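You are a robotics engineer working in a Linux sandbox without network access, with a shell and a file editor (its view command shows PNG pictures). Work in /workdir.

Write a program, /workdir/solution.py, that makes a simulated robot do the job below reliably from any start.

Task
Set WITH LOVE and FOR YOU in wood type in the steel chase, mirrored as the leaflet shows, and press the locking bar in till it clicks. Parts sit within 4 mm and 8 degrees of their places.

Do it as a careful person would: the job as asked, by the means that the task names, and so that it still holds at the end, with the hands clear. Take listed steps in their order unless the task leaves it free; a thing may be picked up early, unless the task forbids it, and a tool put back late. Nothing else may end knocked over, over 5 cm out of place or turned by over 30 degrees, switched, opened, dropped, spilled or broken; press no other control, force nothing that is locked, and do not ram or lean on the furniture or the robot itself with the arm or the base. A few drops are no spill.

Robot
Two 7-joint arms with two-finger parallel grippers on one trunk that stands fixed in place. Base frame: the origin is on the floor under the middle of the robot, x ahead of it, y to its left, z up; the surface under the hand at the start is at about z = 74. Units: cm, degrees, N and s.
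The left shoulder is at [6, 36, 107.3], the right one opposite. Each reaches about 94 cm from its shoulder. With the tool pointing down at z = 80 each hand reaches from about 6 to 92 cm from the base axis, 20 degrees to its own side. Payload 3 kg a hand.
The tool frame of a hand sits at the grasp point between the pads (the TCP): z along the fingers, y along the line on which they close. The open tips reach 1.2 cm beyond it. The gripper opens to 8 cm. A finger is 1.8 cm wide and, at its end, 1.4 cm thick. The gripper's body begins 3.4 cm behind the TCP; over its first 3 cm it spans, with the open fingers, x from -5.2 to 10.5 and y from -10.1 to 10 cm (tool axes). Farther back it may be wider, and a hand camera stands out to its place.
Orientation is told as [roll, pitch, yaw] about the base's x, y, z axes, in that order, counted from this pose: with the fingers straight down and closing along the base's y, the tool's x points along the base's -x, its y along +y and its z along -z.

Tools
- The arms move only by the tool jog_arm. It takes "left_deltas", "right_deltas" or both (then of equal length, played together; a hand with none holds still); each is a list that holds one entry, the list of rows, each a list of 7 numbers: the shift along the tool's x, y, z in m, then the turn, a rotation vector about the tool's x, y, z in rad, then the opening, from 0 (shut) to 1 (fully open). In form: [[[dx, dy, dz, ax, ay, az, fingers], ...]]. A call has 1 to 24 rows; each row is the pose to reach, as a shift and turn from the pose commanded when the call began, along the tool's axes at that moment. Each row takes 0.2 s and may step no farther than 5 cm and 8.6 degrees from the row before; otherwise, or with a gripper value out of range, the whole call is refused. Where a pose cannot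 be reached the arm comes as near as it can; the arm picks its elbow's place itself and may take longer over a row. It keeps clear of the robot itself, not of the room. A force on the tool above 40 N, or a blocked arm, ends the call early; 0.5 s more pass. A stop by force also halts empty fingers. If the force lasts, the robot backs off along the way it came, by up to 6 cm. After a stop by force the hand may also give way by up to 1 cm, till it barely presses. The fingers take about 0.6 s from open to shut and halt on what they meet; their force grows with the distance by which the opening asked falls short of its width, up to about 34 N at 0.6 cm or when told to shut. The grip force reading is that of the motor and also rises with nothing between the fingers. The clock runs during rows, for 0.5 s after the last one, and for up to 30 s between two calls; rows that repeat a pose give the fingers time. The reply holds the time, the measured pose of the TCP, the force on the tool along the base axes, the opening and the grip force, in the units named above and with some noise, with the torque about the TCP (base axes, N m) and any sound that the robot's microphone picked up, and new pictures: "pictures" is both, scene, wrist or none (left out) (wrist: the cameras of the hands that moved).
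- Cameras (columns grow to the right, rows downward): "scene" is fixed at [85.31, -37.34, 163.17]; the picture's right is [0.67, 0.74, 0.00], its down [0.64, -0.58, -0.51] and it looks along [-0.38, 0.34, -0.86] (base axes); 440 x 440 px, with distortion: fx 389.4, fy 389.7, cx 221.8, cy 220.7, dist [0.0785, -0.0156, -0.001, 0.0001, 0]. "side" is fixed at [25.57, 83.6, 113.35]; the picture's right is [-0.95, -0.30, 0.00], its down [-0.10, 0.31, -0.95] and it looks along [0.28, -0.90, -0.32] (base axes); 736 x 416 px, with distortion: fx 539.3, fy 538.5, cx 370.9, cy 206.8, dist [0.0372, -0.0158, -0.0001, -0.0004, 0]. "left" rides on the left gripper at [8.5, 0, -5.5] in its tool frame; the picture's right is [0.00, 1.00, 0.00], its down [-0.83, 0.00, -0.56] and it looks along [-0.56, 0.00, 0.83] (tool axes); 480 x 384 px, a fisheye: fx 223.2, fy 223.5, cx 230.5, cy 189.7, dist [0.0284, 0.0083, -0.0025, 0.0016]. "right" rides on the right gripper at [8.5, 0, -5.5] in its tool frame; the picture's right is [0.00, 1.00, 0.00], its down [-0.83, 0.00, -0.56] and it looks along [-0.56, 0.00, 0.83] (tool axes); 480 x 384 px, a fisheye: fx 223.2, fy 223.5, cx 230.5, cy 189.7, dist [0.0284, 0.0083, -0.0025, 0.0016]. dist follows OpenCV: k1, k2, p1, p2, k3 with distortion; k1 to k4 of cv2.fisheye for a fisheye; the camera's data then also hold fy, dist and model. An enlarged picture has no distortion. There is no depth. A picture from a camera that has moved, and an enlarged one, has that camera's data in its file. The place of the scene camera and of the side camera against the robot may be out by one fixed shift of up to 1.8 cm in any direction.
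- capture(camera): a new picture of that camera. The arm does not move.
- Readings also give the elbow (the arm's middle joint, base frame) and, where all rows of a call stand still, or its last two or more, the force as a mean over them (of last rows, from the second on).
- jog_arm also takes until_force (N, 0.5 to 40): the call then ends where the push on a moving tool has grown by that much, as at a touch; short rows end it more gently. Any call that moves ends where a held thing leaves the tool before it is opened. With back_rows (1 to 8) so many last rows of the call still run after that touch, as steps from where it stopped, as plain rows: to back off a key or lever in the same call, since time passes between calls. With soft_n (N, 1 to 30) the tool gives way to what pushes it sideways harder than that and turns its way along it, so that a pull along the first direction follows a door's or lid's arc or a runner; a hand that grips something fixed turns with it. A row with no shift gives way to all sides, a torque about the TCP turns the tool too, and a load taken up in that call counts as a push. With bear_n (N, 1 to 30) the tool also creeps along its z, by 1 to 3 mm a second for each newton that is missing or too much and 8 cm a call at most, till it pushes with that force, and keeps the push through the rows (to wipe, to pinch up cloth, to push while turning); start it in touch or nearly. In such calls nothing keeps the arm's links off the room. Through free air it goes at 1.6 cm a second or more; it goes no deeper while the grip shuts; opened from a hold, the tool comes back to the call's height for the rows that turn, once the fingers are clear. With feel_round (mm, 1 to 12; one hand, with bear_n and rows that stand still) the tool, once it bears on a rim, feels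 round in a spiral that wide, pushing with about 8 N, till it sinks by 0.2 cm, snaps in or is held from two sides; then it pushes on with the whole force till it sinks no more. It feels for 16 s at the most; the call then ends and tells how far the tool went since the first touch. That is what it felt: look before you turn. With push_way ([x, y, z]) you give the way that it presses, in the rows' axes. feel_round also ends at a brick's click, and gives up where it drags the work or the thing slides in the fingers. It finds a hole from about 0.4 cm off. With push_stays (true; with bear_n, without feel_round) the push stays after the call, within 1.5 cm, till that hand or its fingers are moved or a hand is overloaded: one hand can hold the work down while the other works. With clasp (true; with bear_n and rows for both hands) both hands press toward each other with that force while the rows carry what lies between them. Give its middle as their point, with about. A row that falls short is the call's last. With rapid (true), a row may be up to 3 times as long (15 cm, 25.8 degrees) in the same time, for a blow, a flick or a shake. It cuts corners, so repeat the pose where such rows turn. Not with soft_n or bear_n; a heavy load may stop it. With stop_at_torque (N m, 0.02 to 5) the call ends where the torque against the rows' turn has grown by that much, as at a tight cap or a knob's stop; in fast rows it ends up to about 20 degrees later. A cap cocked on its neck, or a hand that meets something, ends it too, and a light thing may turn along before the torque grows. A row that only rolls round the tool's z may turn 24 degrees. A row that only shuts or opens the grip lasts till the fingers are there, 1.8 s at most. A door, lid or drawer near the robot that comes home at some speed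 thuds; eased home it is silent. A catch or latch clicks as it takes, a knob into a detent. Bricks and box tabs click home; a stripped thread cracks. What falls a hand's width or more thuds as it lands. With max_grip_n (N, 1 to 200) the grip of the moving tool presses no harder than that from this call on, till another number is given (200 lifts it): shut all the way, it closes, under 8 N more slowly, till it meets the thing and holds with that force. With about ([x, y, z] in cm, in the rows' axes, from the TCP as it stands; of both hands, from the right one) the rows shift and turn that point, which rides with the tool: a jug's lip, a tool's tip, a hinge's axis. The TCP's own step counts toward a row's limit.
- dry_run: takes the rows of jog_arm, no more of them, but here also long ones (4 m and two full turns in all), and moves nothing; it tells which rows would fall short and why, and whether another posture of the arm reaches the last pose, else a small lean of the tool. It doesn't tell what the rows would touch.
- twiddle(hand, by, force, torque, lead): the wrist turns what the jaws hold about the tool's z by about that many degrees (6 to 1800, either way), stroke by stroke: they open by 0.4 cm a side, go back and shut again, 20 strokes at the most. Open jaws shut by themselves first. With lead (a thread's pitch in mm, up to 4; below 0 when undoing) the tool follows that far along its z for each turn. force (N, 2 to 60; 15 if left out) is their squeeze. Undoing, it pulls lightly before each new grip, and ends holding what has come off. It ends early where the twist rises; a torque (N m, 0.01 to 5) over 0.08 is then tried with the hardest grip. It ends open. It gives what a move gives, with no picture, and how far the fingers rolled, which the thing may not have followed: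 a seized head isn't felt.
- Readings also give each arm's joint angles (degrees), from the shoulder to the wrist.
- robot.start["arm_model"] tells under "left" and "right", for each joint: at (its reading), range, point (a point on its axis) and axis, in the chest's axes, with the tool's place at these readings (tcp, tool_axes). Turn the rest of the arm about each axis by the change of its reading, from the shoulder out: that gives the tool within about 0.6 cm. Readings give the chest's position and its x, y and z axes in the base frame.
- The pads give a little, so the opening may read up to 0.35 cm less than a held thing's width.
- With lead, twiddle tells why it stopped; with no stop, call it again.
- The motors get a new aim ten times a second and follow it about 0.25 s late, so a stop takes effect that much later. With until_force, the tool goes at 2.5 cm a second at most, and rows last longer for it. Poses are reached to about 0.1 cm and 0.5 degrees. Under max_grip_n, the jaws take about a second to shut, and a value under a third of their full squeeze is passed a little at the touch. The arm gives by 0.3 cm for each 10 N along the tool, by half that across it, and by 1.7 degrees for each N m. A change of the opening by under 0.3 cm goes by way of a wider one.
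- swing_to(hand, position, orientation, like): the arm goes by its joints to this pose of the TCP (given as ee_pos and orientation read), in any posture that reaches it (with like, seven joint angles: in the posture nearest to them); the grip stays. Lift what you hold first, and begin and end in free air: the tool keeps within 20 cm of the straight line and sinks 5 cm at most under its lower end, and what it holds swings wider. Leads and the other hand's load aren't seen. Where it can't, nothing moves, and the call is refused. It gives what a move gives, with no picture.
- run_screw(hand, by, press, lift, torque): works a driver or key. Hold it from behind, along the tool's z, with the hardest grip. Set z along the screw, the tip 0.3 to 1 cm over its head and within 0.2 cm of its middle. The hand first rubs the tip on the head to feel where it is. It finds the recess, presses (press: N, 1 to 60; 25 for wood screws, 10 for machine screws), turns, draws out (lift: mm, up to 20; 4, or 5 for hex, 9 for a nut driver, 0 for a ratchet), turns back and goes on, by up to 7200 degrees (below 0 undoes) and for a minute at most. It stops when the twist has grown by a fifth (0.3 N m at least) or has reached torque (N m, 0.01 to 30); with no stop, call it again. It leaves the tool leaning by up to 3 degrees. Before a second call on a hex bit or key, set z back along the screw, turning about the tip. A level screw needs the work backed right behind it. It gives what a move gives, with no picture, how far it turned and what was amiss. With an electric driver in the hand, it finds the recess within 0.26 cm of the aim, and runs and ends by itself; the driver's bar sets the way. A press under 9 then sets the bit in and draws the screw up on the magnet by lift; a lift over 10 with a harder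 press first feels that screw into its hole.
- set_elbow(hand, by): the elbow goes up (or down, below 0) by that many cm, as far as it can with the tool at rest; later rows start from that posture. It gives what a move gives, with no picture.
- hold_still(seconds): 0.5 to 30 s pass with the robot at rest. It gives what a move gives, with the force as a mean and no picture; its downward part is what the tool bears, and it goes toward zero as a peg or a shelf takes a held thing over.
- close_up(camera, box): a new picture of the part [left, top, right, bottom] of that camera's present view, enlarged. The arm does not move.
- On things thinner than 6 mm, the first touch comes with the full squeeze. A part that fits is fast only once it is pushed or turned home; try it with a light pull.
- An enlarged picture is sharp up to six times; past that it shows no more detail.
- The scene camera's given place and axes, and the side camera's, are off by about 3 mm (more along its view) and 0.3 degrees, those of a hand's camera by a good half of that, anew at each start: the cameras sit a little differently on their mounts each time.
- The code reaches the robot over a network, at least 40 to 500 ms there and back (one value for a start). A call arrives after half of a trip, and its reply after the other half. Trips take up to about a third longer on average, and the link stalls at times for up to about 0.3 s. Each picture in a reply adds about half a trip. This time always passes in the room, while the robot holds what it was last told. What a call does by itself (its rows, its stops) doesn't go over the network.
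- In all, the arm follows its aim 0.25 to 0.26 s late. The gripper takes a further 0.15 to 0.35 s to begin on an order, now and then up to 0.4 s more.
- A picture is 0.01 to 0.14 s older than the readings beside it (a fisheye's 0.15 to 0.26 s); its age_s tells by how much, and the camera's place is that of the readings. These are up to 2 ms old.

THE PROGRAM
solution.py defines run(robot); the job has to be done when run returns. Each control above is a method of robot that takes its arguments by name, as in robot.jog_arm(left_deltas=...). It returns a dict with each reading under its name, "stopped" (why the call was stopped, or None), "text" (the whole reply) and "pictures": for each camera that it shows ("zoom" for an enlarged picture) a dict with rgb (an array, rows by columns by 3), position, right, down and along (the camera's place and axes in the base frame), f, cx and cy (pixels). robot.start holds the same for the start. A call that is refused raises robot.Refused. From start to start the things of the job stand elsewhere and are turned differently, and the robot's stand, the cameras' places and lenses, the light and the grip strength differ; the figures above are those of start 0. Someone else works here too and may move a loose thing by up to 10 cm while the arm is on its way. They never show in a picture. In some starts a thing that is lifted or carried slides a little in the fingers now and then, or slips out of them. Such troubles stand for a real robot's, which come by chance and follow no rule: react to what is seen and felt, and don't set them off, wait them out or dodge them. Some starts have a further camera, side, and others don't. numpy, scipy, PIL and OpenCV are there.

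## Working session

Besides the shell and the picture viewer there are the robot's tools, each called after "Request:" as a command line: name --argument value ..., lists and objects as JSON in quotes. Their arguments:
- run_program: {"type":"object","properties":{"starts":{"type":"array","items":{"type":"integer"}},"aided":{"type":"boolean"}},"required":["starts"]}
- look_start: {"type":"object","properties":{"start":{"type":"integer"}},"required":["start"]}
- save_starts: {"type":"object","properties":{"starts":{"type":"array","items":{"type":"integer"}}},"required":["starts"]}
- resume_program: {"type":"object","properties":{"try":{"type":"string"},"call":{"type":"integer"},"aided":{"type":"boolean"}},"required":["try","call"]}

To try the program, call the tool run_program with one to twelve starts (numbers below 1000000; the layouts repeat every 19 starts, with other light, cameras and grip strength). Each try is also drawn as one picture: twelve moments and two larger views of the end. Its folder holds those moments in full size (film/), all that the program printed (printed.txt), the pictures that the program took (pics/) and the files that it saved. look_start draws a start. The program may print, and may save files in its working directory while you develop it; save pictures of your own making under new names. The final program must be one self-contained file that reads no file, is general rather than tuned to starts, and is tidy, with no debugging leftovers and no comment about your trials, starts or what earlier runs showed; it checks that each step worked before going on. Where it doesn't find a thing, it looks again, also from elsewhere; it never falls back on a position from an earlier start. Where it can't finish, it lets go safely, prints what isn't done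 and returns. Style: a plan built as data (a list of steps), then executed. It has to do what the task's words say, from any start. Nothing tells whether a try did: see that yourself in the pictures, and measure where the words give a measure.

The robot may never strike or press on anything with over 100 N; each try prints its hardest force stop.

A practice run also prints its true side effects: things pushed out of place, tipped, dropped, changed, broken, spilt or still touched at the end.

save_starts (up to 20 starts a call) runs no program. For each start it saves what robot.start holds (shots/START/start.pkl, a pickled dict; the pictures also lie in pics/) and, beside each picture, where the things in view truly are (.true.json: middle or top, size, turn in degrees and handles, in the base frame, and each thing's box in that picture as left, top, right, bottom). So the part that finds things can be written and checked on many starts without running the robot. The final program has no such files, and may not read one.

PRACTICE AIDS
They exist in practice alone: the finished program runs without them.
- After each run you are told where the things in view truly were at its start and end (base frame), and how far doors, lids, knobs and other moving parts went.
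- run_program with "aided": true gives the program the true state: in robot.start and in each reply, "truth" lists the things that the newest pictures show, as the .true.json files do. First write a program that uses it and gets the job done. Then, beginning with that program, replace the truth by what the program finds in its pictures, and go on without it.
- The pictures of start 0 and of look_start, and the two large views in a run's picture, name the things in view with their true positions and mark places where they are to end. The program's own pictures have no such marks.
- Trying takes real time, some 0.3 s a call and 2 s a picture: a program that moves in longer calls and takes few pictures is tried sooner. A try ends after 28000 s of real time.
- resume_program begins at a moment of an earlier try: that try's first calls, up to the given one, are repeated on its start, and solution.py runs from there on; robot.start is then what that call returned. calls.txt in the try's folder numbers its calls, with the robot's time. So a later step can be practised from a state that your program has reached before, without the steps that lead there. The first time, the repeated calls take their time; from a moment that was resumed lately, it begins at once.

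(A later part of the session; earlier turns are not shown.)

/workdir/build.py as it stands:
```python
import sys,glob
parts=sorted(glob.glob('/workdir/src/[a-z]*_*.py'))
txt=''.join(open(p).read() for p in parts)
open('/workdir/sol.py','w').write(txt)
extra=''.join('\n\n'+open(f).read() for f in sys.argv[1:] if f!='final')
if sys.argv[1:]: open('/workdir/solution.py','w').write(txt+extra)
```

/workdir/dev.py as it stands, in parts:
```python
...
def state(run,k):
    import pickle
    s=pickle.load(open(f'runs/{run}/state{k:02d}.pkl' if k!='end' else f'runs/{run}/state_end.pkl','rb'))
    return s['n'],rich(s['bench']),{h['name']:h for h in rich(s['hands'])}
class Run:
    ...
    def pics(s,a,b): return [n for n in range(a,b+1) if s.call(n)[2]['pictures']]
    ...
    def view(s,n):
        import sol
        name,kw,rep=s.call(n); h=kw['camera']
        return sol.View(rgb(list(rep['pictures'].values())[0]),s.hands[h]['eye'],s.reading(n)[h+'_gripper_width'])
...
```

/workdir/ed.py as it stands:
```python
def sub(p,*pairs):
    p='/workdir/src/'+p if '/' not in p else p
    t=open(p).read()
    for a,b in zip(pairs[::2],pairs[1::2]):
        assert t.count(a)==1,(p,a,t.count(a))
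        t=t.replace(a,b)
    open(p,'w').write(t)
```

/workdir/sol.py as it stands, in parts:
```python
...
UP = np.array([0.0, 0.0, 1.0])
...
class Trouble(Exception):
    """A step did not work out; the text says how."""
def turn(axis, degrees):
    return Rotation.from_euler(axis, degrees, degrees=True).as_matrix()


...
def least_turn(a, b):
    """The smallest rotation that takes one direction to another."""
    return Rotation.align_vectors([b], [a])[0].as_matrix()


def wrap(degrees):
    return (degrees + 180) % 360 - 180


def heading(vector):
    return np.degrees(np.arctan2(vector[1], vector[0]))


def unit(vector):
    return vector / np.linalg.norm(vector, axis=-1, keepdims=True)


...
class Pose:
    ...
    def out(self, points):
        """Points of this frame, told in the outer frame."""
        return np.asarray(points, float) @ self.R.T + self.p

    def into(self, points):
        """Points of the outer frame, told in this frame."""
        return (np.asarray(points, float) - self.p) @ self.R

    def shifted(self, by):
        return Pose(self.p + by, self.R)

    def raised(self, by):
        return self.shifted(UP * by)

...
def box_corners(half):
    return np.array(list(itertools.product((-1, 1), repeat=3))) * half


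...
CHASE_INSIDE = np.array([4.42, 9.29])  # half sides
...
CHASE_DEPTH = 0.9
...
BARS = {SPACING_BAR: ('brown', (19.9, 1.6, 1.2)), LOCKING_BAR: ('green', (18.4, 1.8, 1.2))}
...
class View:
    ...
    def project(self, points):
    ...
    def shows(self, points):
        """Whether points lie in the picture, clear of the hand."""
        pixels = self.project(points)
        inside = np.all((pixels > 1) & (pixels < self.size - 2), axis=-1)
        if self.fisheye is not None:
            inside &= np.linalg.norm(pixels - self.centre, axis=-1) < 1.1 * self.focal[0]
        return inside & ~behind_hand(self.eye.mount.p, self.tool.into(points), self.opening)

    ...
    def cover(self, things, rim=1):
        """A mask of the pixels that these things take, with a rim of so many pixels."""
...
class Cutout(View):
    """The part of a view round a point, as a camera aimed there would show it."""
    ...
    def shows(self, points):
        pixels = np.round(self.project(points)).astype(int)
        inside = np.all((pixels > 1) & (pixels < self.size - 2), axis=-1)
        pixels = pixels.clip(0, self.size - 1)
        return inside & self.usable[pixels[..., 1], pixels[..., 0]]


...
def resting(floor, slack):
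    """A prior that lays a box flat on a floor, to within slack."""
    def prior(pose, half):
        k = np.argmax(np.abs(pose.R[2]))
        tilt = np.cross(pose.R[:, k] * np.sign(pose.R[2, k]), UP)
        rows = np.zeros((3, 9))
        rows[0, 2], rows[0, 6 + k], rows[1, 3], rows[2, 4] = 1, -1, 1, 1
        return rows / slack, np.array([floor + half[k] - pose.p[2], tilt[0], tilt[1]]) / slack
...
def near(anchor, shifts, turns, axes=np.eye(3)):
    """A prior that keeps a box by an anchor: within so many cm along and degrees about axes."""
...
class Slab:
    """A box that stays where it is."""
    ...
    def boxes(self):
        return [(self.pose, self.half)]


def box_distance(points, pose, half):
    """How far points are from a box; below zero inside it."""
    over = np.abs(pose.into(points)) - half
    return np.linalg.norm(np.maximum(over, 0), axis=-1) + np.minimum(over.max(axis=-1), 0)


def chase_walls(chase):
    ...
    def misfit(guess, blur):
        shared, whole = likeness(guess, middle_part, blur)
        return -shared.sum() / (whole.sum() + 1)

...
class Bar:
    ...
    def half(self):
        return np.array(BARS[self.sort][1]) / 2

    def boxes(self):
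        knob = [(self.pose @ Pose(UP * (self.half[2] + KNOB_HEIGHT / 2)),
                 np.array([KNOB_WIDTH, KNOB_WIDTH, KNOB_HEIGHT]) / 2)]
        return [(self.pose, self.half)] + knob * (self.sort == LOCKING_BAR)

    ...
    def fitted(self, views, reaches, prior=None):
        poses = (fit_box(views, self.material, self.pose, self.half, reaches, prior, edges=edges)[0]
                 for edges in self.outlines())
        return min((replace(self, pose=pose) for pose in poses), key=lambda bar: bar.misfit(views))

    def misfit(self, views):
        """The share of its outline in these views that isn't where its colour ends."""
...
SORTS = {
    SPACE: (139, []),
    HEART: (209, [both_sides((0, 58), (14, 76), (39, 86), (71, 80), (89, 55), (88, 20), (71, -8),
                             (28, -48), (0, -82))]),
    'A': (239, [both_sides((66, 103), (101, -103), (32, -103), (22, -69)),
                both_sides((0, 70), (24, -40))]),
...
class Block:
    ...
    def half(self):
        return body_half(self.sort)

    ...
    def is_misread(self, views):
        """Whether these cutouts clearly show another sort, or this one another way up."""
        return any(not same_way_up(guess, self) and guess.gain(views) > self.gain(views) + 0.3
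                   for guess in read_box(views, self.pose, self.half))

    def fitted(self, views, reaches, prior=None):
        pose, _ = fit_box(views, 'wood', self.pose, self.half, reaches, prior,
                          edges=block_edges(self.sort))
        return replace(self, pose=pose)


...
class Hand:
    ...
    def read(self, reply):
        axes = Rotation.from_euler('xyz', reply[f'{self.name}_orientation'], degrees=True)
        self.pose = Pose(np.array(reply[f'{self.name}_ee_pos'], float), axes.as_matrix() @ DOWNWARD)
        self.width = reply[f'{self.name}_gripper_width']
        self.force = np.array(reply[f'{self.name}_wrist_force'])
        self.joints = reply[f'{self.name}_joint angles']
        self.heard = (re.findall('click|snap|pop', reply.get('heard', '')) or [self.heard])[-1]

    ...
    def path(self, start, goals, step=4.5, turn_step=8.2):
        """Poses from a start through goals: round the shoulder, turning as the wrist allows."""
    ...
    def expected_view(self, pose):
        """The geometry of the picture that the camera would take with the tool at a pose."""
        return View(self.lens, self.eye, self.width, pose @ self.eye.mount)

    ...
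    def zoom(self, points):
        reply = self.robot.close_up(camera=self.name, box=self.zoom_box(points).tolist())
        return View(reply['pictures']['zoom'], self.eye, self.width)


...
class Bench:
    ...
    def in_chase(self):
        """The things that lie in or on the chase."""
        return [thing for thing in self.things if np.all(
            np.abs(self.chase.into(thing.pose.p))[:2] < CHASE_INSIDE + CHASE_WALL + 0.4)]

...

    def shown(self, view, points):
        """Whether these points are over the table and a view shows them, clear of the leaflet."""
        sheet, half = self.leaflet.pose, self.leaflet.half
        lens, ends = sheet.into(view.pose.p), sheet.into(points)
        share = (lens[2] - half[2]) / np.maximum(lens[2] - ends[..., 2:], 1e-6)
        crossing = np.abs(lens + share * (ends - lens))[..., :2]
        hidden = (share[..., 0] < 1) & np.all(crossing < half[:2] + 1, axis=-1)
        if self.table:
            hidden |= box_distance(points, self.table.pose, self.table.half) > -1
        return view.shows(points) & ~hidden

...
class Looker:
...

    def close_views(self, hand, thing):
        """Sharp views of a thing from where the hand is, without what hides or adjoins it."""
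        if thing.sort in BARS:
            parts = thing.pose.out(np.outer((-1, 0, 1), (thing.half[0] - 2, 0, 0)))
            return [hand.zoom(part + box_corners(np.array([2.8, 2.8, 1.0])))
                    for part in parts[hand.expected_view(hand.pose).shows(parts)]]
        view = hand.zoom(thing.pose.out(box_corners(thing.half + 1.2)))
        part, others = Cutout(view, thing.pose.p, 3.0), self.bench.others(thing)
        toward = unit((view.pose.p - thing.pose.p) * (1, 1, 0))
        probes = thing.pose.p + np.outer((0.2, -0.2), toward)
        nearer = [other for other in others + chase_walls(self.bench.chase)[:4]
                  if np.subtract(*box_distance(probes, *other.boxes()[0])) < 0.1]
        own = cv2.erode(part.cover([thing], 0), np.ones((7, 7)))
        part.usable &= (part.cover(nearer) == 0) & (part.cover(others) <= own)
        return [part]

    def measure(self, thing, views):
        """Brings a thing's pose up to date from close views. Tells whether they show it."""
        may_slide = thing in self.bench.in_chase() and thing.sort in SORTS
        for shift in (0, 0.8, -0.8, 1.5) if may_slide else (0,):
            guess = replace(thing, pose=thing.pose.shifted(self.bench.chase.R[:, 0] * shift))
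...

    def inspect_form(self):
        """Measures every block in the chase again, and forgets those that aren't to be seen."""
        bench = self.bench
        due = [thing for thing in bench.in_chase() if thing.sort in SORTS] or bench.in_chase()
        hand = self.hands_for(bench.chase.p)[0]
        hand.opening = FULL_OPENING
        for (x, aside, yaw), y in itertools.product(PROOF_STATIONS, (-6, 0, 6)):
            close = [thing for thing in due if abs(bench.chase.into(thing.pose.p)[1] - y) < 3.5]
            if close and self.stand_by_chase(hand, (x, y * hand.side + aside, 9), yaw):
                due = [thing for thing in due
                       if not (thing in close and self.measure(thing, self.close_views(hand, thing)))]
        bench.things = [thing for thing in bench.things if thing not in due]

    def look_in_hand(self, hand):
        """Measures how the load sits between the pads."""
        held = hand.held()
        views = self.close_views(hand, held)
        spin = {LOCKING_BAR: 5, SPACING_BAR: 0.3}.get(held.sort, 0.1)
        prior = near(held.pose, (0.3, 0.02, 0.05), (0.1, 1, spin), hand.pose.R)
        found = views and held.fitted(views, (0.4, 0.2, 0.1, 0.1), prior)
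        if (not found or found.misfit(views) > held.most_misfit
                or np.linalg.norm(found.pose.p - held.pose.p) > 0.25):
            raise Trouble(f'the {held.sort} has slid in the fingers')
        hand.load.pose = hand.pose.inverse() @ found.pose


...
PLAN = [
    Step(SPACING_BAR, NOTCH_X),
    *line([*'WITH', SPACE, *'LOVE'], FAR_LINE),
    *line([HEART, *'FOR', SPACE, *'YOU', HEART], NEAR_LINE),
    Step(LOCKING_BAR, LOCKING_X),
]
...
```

View /workdir/w/a.png

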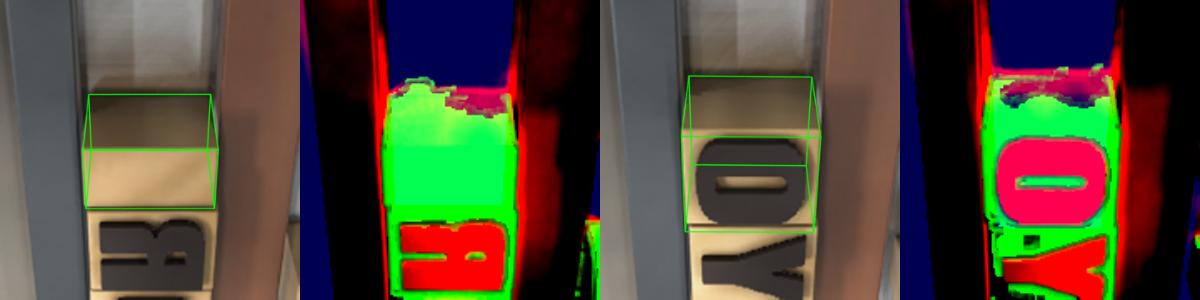

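```bash
cd /workdir; ./lq 016_start27 552 566 150 | head; echo ...; ./lq 016_start27 1215 1790 140 | grep -v '^[0-9]* [A-Za-z]*@\|> survey\|wiggle\|in hand' | head -64
```

```text
556 = [heart@[ 31.5 -15.6 75.0] yaw-33] mf 0.0
559 > pick left O@[54.1 24.2 75.1 ] tilt90 yaw-51 rivR(1),U(1),U(1) take [53.9 24.7 76.0] yaw-66 lean-30.0 open3.1 leave [55.7 18.0 76.8] yaw0 lean50.0
561 = True O@[54.1 24.3 75.1 ] tilt90 yaw108 rivR(1),U(1),U(1) mf 0.0
564 jog 3.0} [53.6 24.7 76.3] [ -0.3 -30.3 -66.2] F [0.4 0.9 0.2] w 3.0 STOP9
564 !! the fingers met something on the way to the O
...
1223 jog {} [ 47.5 -21.8 82.7] [ 0. 0.2 60.4] F [0.5 0. 0.4] w 0.0 STOP10
1224 !! the F slipped out of the fingers
1240 inspect sp 0.0,0.0 0; W -0.0,-0.0 0; I -0.0,-0.0 0; T -0.0,-0.0 0; H 0.0,-0.0 0; sp 0.0,-0.1 0; L 0.0,-0.2 -1; O -0.0,-0.2 2; V 0.0,-0.1 1; 
1263 ==== STEP 11 F [-3.0 -6.1]
1266 > pick right F@[ 47.0 -29.9 75.9] yaw-155 take [ 47.2 -29.8 77.5] yaw25 open4.1 leave [ 50.2 -15.4 77.8] yaw90
1268 = True F@[ 47.0 -29.8 75.9] yaw-154 mf 0.0
1286 jog 3.0} [ 50.1 -15.1 77.7] [-0.1 -0.2 89.7] F [-0.1 0.9 -0.5] w 2.4 STOP9
1293 = True F@[ 50.2 -15.6 76.2] yaw-89 mf 0.0
1293 ==== STEP 12 O [-3.0 -4.1 ]
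1295 > pick left O@[49.5 25.6 75.0] yaw-176 take [49.6 25.6 76.6] yaw-176 open4.1 leave [ 50.2 -13.5 77.8] yaw-90
1298 = True O@[49.5 25.6 75.0] yaw-176 mf 0.0
1316 jog 3.0} [ 50.5 -13.2 78.9] [ -0.3 0. -90.2] F [-2.3 -1. 1. ] w 2.4 STOP3
1325 = True O@[ 50.2 -13.6 76.2] yaw-90 mf 0.0
1325 ==== STEP 13 R [-3.0 -1.9]
1326 > pick left R@[33.1 20.1 75.0] tilt90 yaw-30 rivR(1) take [32.7 20.1 75.7] yaw-3 lean-30.0 open4.1 leave [38.2 17.4 76.6] yaw-100 lean50.0
1328 = True R@[33.1 20.1 75.0] tilt90 yaw-17 rivR(1) mf 0.0
1338 > put_down left [38.3 18.0 76.1] yaw-100 lean10.0
1341 jog 2.5} [38.2 17.3 76.6] [ 0.1 50.1 -100. ] F [0. 0.6 0.4] w 2.5 STOP12
1346 > study R@[38.2 17.8 76.1] tilt10 yaw-100 rivR(-0)
1358 = [R@[38.3 17.7 75.9] yaw-100] mf 0.0
1359 > pick left R@[38.3 17.7 75.9] yaw-100 take [38.3 17.8 77.5] yaw-100 open4.1 leave [ 50.2 -11.3 77.8] yaw-90
1361 = True R@[38.3 17.6 75.9] yaw-100 mf 0.0
1380 jog 3.0} [ 50.1 -11.1 78.3 ] [ 0.2 0.3 -90.1] F [1.6 0. 0.1] w 2.4 STOP6
1388 = True R@[ 50.3 -11.2 76.2] yaw-90 mf 0.0
1388 ==== STEP 14 space [-3.0 -0.1]
1390 > pick right space@[ 40.0 -28.3 75.9] yaw-108 take [ 40.1 -27.9 77.5] yaw71 open4.1 leave [50.2 -9.2 77.8] yaw90
1392 = True space@[ 39.9 -28.3 75.9] yaw-110 mf 0.0
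1411 jog 3.0} [50.2 -8.6 77.7] [-0.1 0.3 90.1] F [-0.9 -0.1 1.1] w 2.4 STOP9
1418 !! the space is not where it was
1418 > measure_chase
1452 chase [53.3 -9.5 76.1] -0.00470410501407982 [(array([-0.2, -0.0, -0.0]), array([-0.1, -0.1, -0.0])), (array([ 0.1, 0.2, -0.0]), array([ 0. ,
1473 inspect sp 0.0,0.0 0; W 0.0,0.0 0; I 0.0,0.0 -0; T 0.0,-0.0 -0; H 0.5,0.0 -0; sp 0.6,0.2 1; L 0.5,0.0 1; O 0.0,0.0 -0; V 0.0,0.0 0; E 0.0,0.
1495 > study E@[ 50.3 -10.0 76.1] tilt90 yaw-31 rivE(1),F(1),F(1),L(1),L(1),F(0)
1509 = [] mf 0.1
1509 ==== STEP 14 space [-3.0 -0.1]
1536 !! no space was found
1557 inspect sp 0.0,0.0 0; W -0.0,-0.0 -0; I 0.0,-0.0 -0; T 0.0,0.0 0; H -0.0,-0.0 -0; sp -0.0,-0.2 -0; L 0.0,-0.0 -0; O 0.0,0.0 0; V 0.0,-0.0 0;
1578 > study slab@[49.8 -9.2 76.6] [1.5 1.5 1.4] x[1. 0. 0.]
1592 = [space@[50.5 -9.8 76.4] tilt13 yaw-94 rivspace(-0),E(0),E(0),F(0),F(0),L(0),L(0),heart(0)] mf 0.1
1592 ==== STEP 14 space [-3.0 -0.1]
1593 > pick right space@[50.5 -9.8 76.4] tilt13 yaw-94 rivspace(-0),E(0),E(0),F(0),F(0),L(0),L(0),heart(0) take [50.2 -9.5 78.0] yaw84 lean-6.2 r
1595 = True space@[50.3 -9.8 76.4] tilt13 yaw-95 rivspace(-0),E(0),E(0),F(0),F(0),L(0),L(0),heart(0) mf 0.0
1603 jog {} [49.9 -9.5 78.4] [-11.9 -6. 85.1] F [ 0.5 0.2 -0.4] w 0.0 STOP1
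1604 !! the fingers did not get hold of the space
1632 inspect sp 0.0,0.0 0; W 0.7,-0.1 -2; I 0.7,-0.1 -2; T 0.9,-0.1 -2; H 0.8,-0.1 -2; sp 0.9,0.1 -2; L 1.0,-0.1 -3; O 1.3,-0.1 4; V 1.3,-0.1 -4;
1654 ==== STEP 10 heart [-3.0 -8.2]
1658 > pick right heart@[ 51.2 -17.7 76.2] yaw-93 take [ 51.2 -17.7 78. ] yaw50 open4.9 leave [ 45.9 -25.4 77.7 ] yaw80
1660 = True heart@[ 51.1 -17.7 76.2] yaw-92 mf 0.0
1670 > put_down right [ 45.9 -25.4 75.9] yaw-100
1673 jog 2.5} [ 45.9 -25.2 78.2] [-0.2 0.1 80. ] F [-0.1 0.4 -0.3] w 3.0 STOP10
1678 > study heart@[ 45.8 -25.3 76.4] yaw-100
1690 = [heart@[ 46. -25.2 75.9] yaw-66] mf 0.0
1695 > pick left O@[ 51.4 -13.6 76.2] yaw-90 take [ 50.9 -12.7 78.1] yaw-60 lean-30.0 open3.9 leave [ 38.9 -24.5 77.8] yaw-120 lean-30.0
1697 !! the O is not where it was
1718 inspect sp 0.0,0.0 0; W 0.3,0.0 -1; I 0.3,0.0 -1; T 0.4,0.0 -1; H 0.5,0.1 -1; sp 0.4,-0.3 -2; L 0.4,0.0 -1; O 0.5,0.0 -7; V 0.6,0.0 -1; E 0.
1739 ==== STEP 5 space [1.3 0.2]
1743 > pick left L@[56.8 -7.8 76.2] yaw-92 take [56.8 -7.8 77.6] yaw-92 open3.5 leave [53.3 7.5 77.3] yaw-100
1745 = True L@[56.8 -7.8 76.2] yaw-93 mf 0.0
1753 > put_down left [53.3 7.5 75.9] yaw-100
1756 jog 2.5} [53.4 7.2 77.6] [ -0.2 -0.2 -100. ] F [ 0.3 -0.3 0.3] w 2.4 STOP11
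1761 > study L@[53.4 7.2 76.3] yaw-100
1773 = [L@[53.4 7.2 75.9] yaw-99] mf 0.0
1778 > pick left O@[56.7 -5.7 76.2] yaw87 take [56.7 -5.7 77.6] yaw-92 open3.5 leave [44.3 6.0 77.3] yaw20
1780 = True O@[56.7 -5.6 76.2] yaw86 mf 0.0
```

```bash
cd /workdir; export OMP_NUM_THREADS=1; python3 - <<'E'
from ed import sub
s=open('src/k_work.py').read()
a=s.index('    def close_views'); b=s.index('    def inspect_form')
s=s[:a]+'''    def close_views(self, hand, thing):
        """Enlarged pictures of a thing from where the hand is."""
        if thing.sort not in BARS:
            return [hand.zoom(thing.pose.out(box_corners(thing.half + 1.2)))]
        parts = thing.pose.out(np.outer((-1, 0, 1), (thing.half[0] - 2, 0, 0)))
        return [hand.zoom(part + box_corners(np.array([2.8, 2.8, 1.0])))
                for part in parts[hand.expected_view(hand.pose).shows(parts)]]

    def confirm(self, hand, thing):
        """Measures a thing again from close by. Tells whether it is what it was taken for."""
        views = self.close_views(hand, thing)
        if not self.bench.measure(thing, views):
            if not self.bench.is_seated(thing):
                self.bench.things.remove(thing)
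            raise Trouble(f'the {thing.sort} is not where it was')
        if thing.sort in BARS or thing.is_studied or self.bench.is_seated(thing):
            return True
        return not thing.is_misread(self.bench.isolate(views, thing))

'''+s[b:]
s=s.replace('''                due = [thing for thing in due
                       if not (thing in close and self.measure(thing, self.close_views(hand, thing)))]''','''                due = [thing for thing in due if thing not in close
                       or not bench.measure(thing, self.close_views(hand, thing))]''')
s=s.replace("views = self.close_views(hand, held)","views = self.bench.isolate(self.close_views(hand, held), held)")
open('src/k_work.py','w').write(s)
s=open('src/i_bench.py').read()
a=s.index('    def prior'); b=s.index('    def shown')
s=s[:a]+'''    def is_seated(self, thing):
        """Whether a thing is a block that stands on the bed of the chase."""
        at = self.chase.into(thing.pose.p)
        return (thing.sort in SORTS and np.all(np.abs(at[:2]) < CHASE_INSIDE)
                and thing.pose.R[2, 2] > 0.98 and at[2] - thing.half[2] < -0.1)

    def prior(self, thing):
        """Where a thing lies flat its height is that of the floor; else it is about as it was."""
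        pose, slopes = thing.pose, np.abs(thing.pose.R[2])
        height = thing.half[slopes.argmax()]
        floor = self.floor(pose.out(box_corners(0.7 * thing.half))).max()
        if self.is_seated(thing):
            flat = Pose(np.r_[pose.p[:2], self.chase.p[2] - CHASE_DEPTH + height],
                        least_turn(pose.R[:, 2], UP) @ pose.R)
            return near(flat, (0.3, 0.15, 0.005), (0.1, 0.1, 2), self.chase.R)
        if slopes @ thing.half < height + 0.2 and abs(pose.p[2] - height - floor) < 0.25:
            return resting(floor, 0.005)
        if thing.sort in BARS:
            return near(pose, (0.5, 0.5, 0.1), (2, 1, 4), pose.R)
        return near(pose, (0.3, 0.3, 0.08), (1, 2, 4))

    def isolate(self, views, thing):
        """What close views show of a block, without what hides it or adjoins it.

        Of a block in the chase only the top counts, since its sides are in deep shade."""
        if thing.sort in BARS:
            return views
        part, others = Cutout(views[0], thing.pose.p, 3.0), self.others(thing)
        if self.is_seated(thing):
            top = Slab(thing.pose.raised(thing.half[2]), thing.half * (1, 1, 0))
            part.usable &= part.cover([top], 4) > 0
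            return [part]
        toward = unit((part.pose.p - thing.pose.p) * (1, 1, 0))
        probes = thing.pose.p + np.outer((0.2, -0.2), toward)
        nearer = [other for other in others + chase_walls(self.chase)[:4]
                  if np.subtract(*box_distance(probes, *other.boxes()[0])) < 0.1]
        own = cv2.erode(part.cover([thing], 0), np.ones((7, 7)))
        part.usable &= (part.cover(nearer) == 0) & (part.cover(others) <= own)
        return [part]

    def measure(self, thing, views):
        """Brings a thing's pose up to date from close views. Tells whether they show it."""
        was, tries = thing.pose, [(thing.most_misfit, thing.pose)]
        shifts, reaches = (0,), (0.7, 0.5, 0.3, 0.15, 0.1)
        if self.is_seated(thing):
            shifts, reaches = (0, 0.5, -0.5, 1, -1, 1.5), (0.4, 0.3, 0.15, 0.1)
        for shift in shifts if views else ():
            thing.pose = was.shifted(self.chase.R[:, 0] * shift)
            thing.pose = thing.fitted(self.isolate(views, thing), reaches, self.prior(thing)).pose
            tries.append((thing.misfit(self.isolate(views, thing)) + 0.02 * abs(shift), thing.pose))
        misfit, thing.pose = min(tries, key=lambda pair: pair[0])
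        return misfit < thing.most_misfit

'''+s[b:]
open('src/i_bench.py','w').write(s)
E
python3 build.py; cat > t43.py <<'E'
"""replay: checks after setting, and the inspection before locking"""
from dev import *
import re,os
from sol import *
np.set_printoptions(precision=2, suppress=True, linewidth=220)
def one(B,t,v):
    was=t.pose; ok=B.measure(t,[v]); mf=t.misfit(B.isolate([v],t)); d=t.pose.p-was.p
    return ok,mf,d[0],d[1],wrap(heading(t.pose.R[:,0])-heading(was.R[:,0])+90)%180-90
for run in sys.argv[1:]:
    log=open(f'runs/{run}/log.txt').read(); rows=[]; R=Run(run,0); k=0
    for m in re.finditer(r'==== STEP (\d+)|\[ *(\d+) [^\n]*> confirm \w+ (\w+)@\[([^\]]*)\] tilt(\d+) yaw(\S+)',log):
        if m[1]: k=int(m[1]); continue
        R.bench=B=state(run,k)[1]; p=np.array(m[4].split(),float)
        if m[3]!=PLAN[k].sort or np.linalg.norm((B.chase.into(p)-(PLAN[k].x,PLAN[k].y,0))[:2])>0.6 or int(m[5])>3: continue
        t=Block(m[3],Pose(p,turn('z',float(m[6])))); B.things=[x for x in B.things if np.linalg.norm(x.pose.p-p)>0.6]+[t]
        rows.append((t.sort,*one(B,t,R.view(int(m[2])+1))))
    n1=len(rows)
    if os.path.exists(f'runs/{run}/state19.pkl'):
        n,B,_=state(run,19); e=int(re.search(r'STEP 19.*?\[ *(\d+) [^\n]*\] inspect sp',log,re.S)[1])
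        for c in R.pics(n+1,e):
            v=R.view(c); t=min((x for x in B.in_chase() if x.sort in SORTS),key=lambda x:np.linalg.norm(v.project(x.pose.p)-v.size/2))
            rows.append((t.sort+'*',*one(B,t,v)))
    A=np.array([r[1:] for r in rows],float)
    print(run,len(rows),'mf',np.percentile(A[:,1],[50,90,100]),'|',*[f'{r[0]}:{r[1]:d},{r[2]:.2f},{r[3]:.1f},{r[4]:.1f},{r[5]:.0f}' for i,r in enumerate(rows) if r[2]>0.13 or abs(r[5])>3.5 or abs(r[4])>0.3 or abs(r[3])>(0.25 if i<n1 or r[0][0] in 'hFRYU' else 1.2)])
E
(python3 t43.py 016_start{10,27,20,21,23,11} > w/p1.txt & python3 t43.py 016_start{24,26} 015_start{28,38} 014_start{3,6,9}; wait; cat w/p1.txt)
```

```text
016_start24 9 mf [0.06 0.09 0.11] |
016_start26 14 mf [0.09 0.11 0.12] |
015_start28 36 mf [0.09 0.14 0.38] | I*:0,0.38,0.0,0.0,0 F*:1,0.16,0.0,-0.1,1 space*:1,0.17,0.6,-0.2,-0 L*:1,0.13,0.4,-0.0,1 R*:1,0.14,0.0,-0.0,0 space*:1,0.15,-0.0,0.0,0 Y*:1,0.14,-0.0,-0.1,-0 U*:1,0.14,0.0,-0.1,0
015_start38 36 mf [0.1  0.16 0.33] | I*:0,0.33,0.0,0.0,0 F*:1,0.18,-0.1,-0.1,0 O*:1,0.17,-0.1,-0.0,0 space*:1,0.13,-0.0,-0.0,0 space*:0,0.21,0.0,0.0,0 Y*:1,0.15,-0.1,-0.2,0 O*:1,0.13,0.0,-0.2,0 U*:1,0.12,0.0,-0.3,-0
014_start3 36 mf [0.1  0.14 0.22] | space:1,0.13,0.1,-0.0,0 I*:1,0.19,0.6,-0.2,0 F*:1,0.19,-0.1,-0.3,0 O*:1,0.13,-0.1,-0.1,0 R*:1,0.13,0.0,-0.2,1 space*:0,0.22,0.0,0.0,0 Y*:1,0.14,0.1,-0.1,1
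014_start6 18 mf [0.09 0.12 0.13] | I:1,0.13,0.0,0.0,0
014_start9 36 mf [0.1  0.14 0.3 ] | I*:0,0.30,0.0,0.0,0 F*:1,0.17,-0.0,-0.2,0 O*:1,0.14,0.0,-0.2,1 space*:1,0.13,0.0,0.1,0 space*:0,0.21,0.0,0.0,0 Y*:1,0.14,-0.0,-0.2,-0 O*:1,0.14,0.5,-0.2,-1 O*:1,0.13,-0.0,-0.4,-0
016_start10 16 mf [0.08 0.1  0.1 ] |
016_start27 14 mf [0.07 0.1  0.11] |
016_start20 36 mf [0.1  0.14 0.26] | I*:0,0.26,0.0,0.0,0 F*:1,0.15,0.0,0.0,-0 O*:1,0.14,0.0,-0.0,-0 H*:1,0.14,-0.0,-0.0,-0 space*:1,0.13,-0.0,0.0,-0 space*:1,0.20,-0.2,0.1,0 V*:1,0.14,0.5,-0.0,0 O*:1,0.14,-0.0,-0.2,-0
016_start21 36 mf [0.1  0.14 0.35] | I*:0,0.35,0.0,0.0,0 F*:1,0.18,0.0,0.0,0 O*:1,0.14,0.0,-0.1,0 space*:1,0.17,-0.1,-0.1,0 Y*:1,0.15,0.0,-0.1,-0 O*:1,0.13,0.6,-0.0,-1 O*:1,0.13,-0.0,-0.1,1
016_start23 36 mf [0.1  0.15 0.24] | E:1,0.14,0.0,-0.2,-0 I*:0,0.24,0.0,0.0,0 F*:1,0.18,0.0,0.0,0 R*:1,0.14,-0.0,0.0,-0 space*:0,0.22,0.0,0.0,0 U*:1,0.15,0.1,-0.1,-1
016_start11 36 mf [0.1  0.13 0.47] | I*:0,0.47,0.0,0.0,0 F*:1,0.16,0.0,0.0,-0 space*:1,0.20,-0.0,-0.0,0 Y*:1,0.13,0.0,-0.2,-0
```

```bash
cd /workdir && ls && wc -l src/*.py
```

```text
build.py
dbg.py
dev.py
e.py
ed.py
lg
lq
mock.py
mont.py
pics
plansim.py
runs
shots
sol.py
solution.py
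src
start0
survey.py
t1.py
t10.py
t11.py
t12.py
t13.py
t2.py
t20.py
t21.py
t22.py
t23.py
t24.py
t25.py
t26.py
t27.py
t28.py
t2b.py
t3.py
t30.py
t31.py
t32.py
t33.py
t34.py
t35.py
t36.py
t37.py
t38.py
t39.py
t4.py
t40.py
t41.py
t42.py
t43.py
t5.py
t6.py
t7.py
t8.py
t9.py
w
    90 src/a_base.py
    38 src/b_const.py
   191 src/c_view.py
   117 src/cc_fit.py
    97 src/d_chase.py
    27 src/e1.py
    17 src/e2.py
    26 src/e3.py
    16 src/e4.py
    47 src/e5.py
    55 src/explib.py
   144 src/f_bench.py
   232 src/g_type.py
   181 src/h_hand.py
   184 src/i_bench.py
   152 src/j_ways.py
   270 src/k_work.py
   387 src/l_set.py
  2271 total
```

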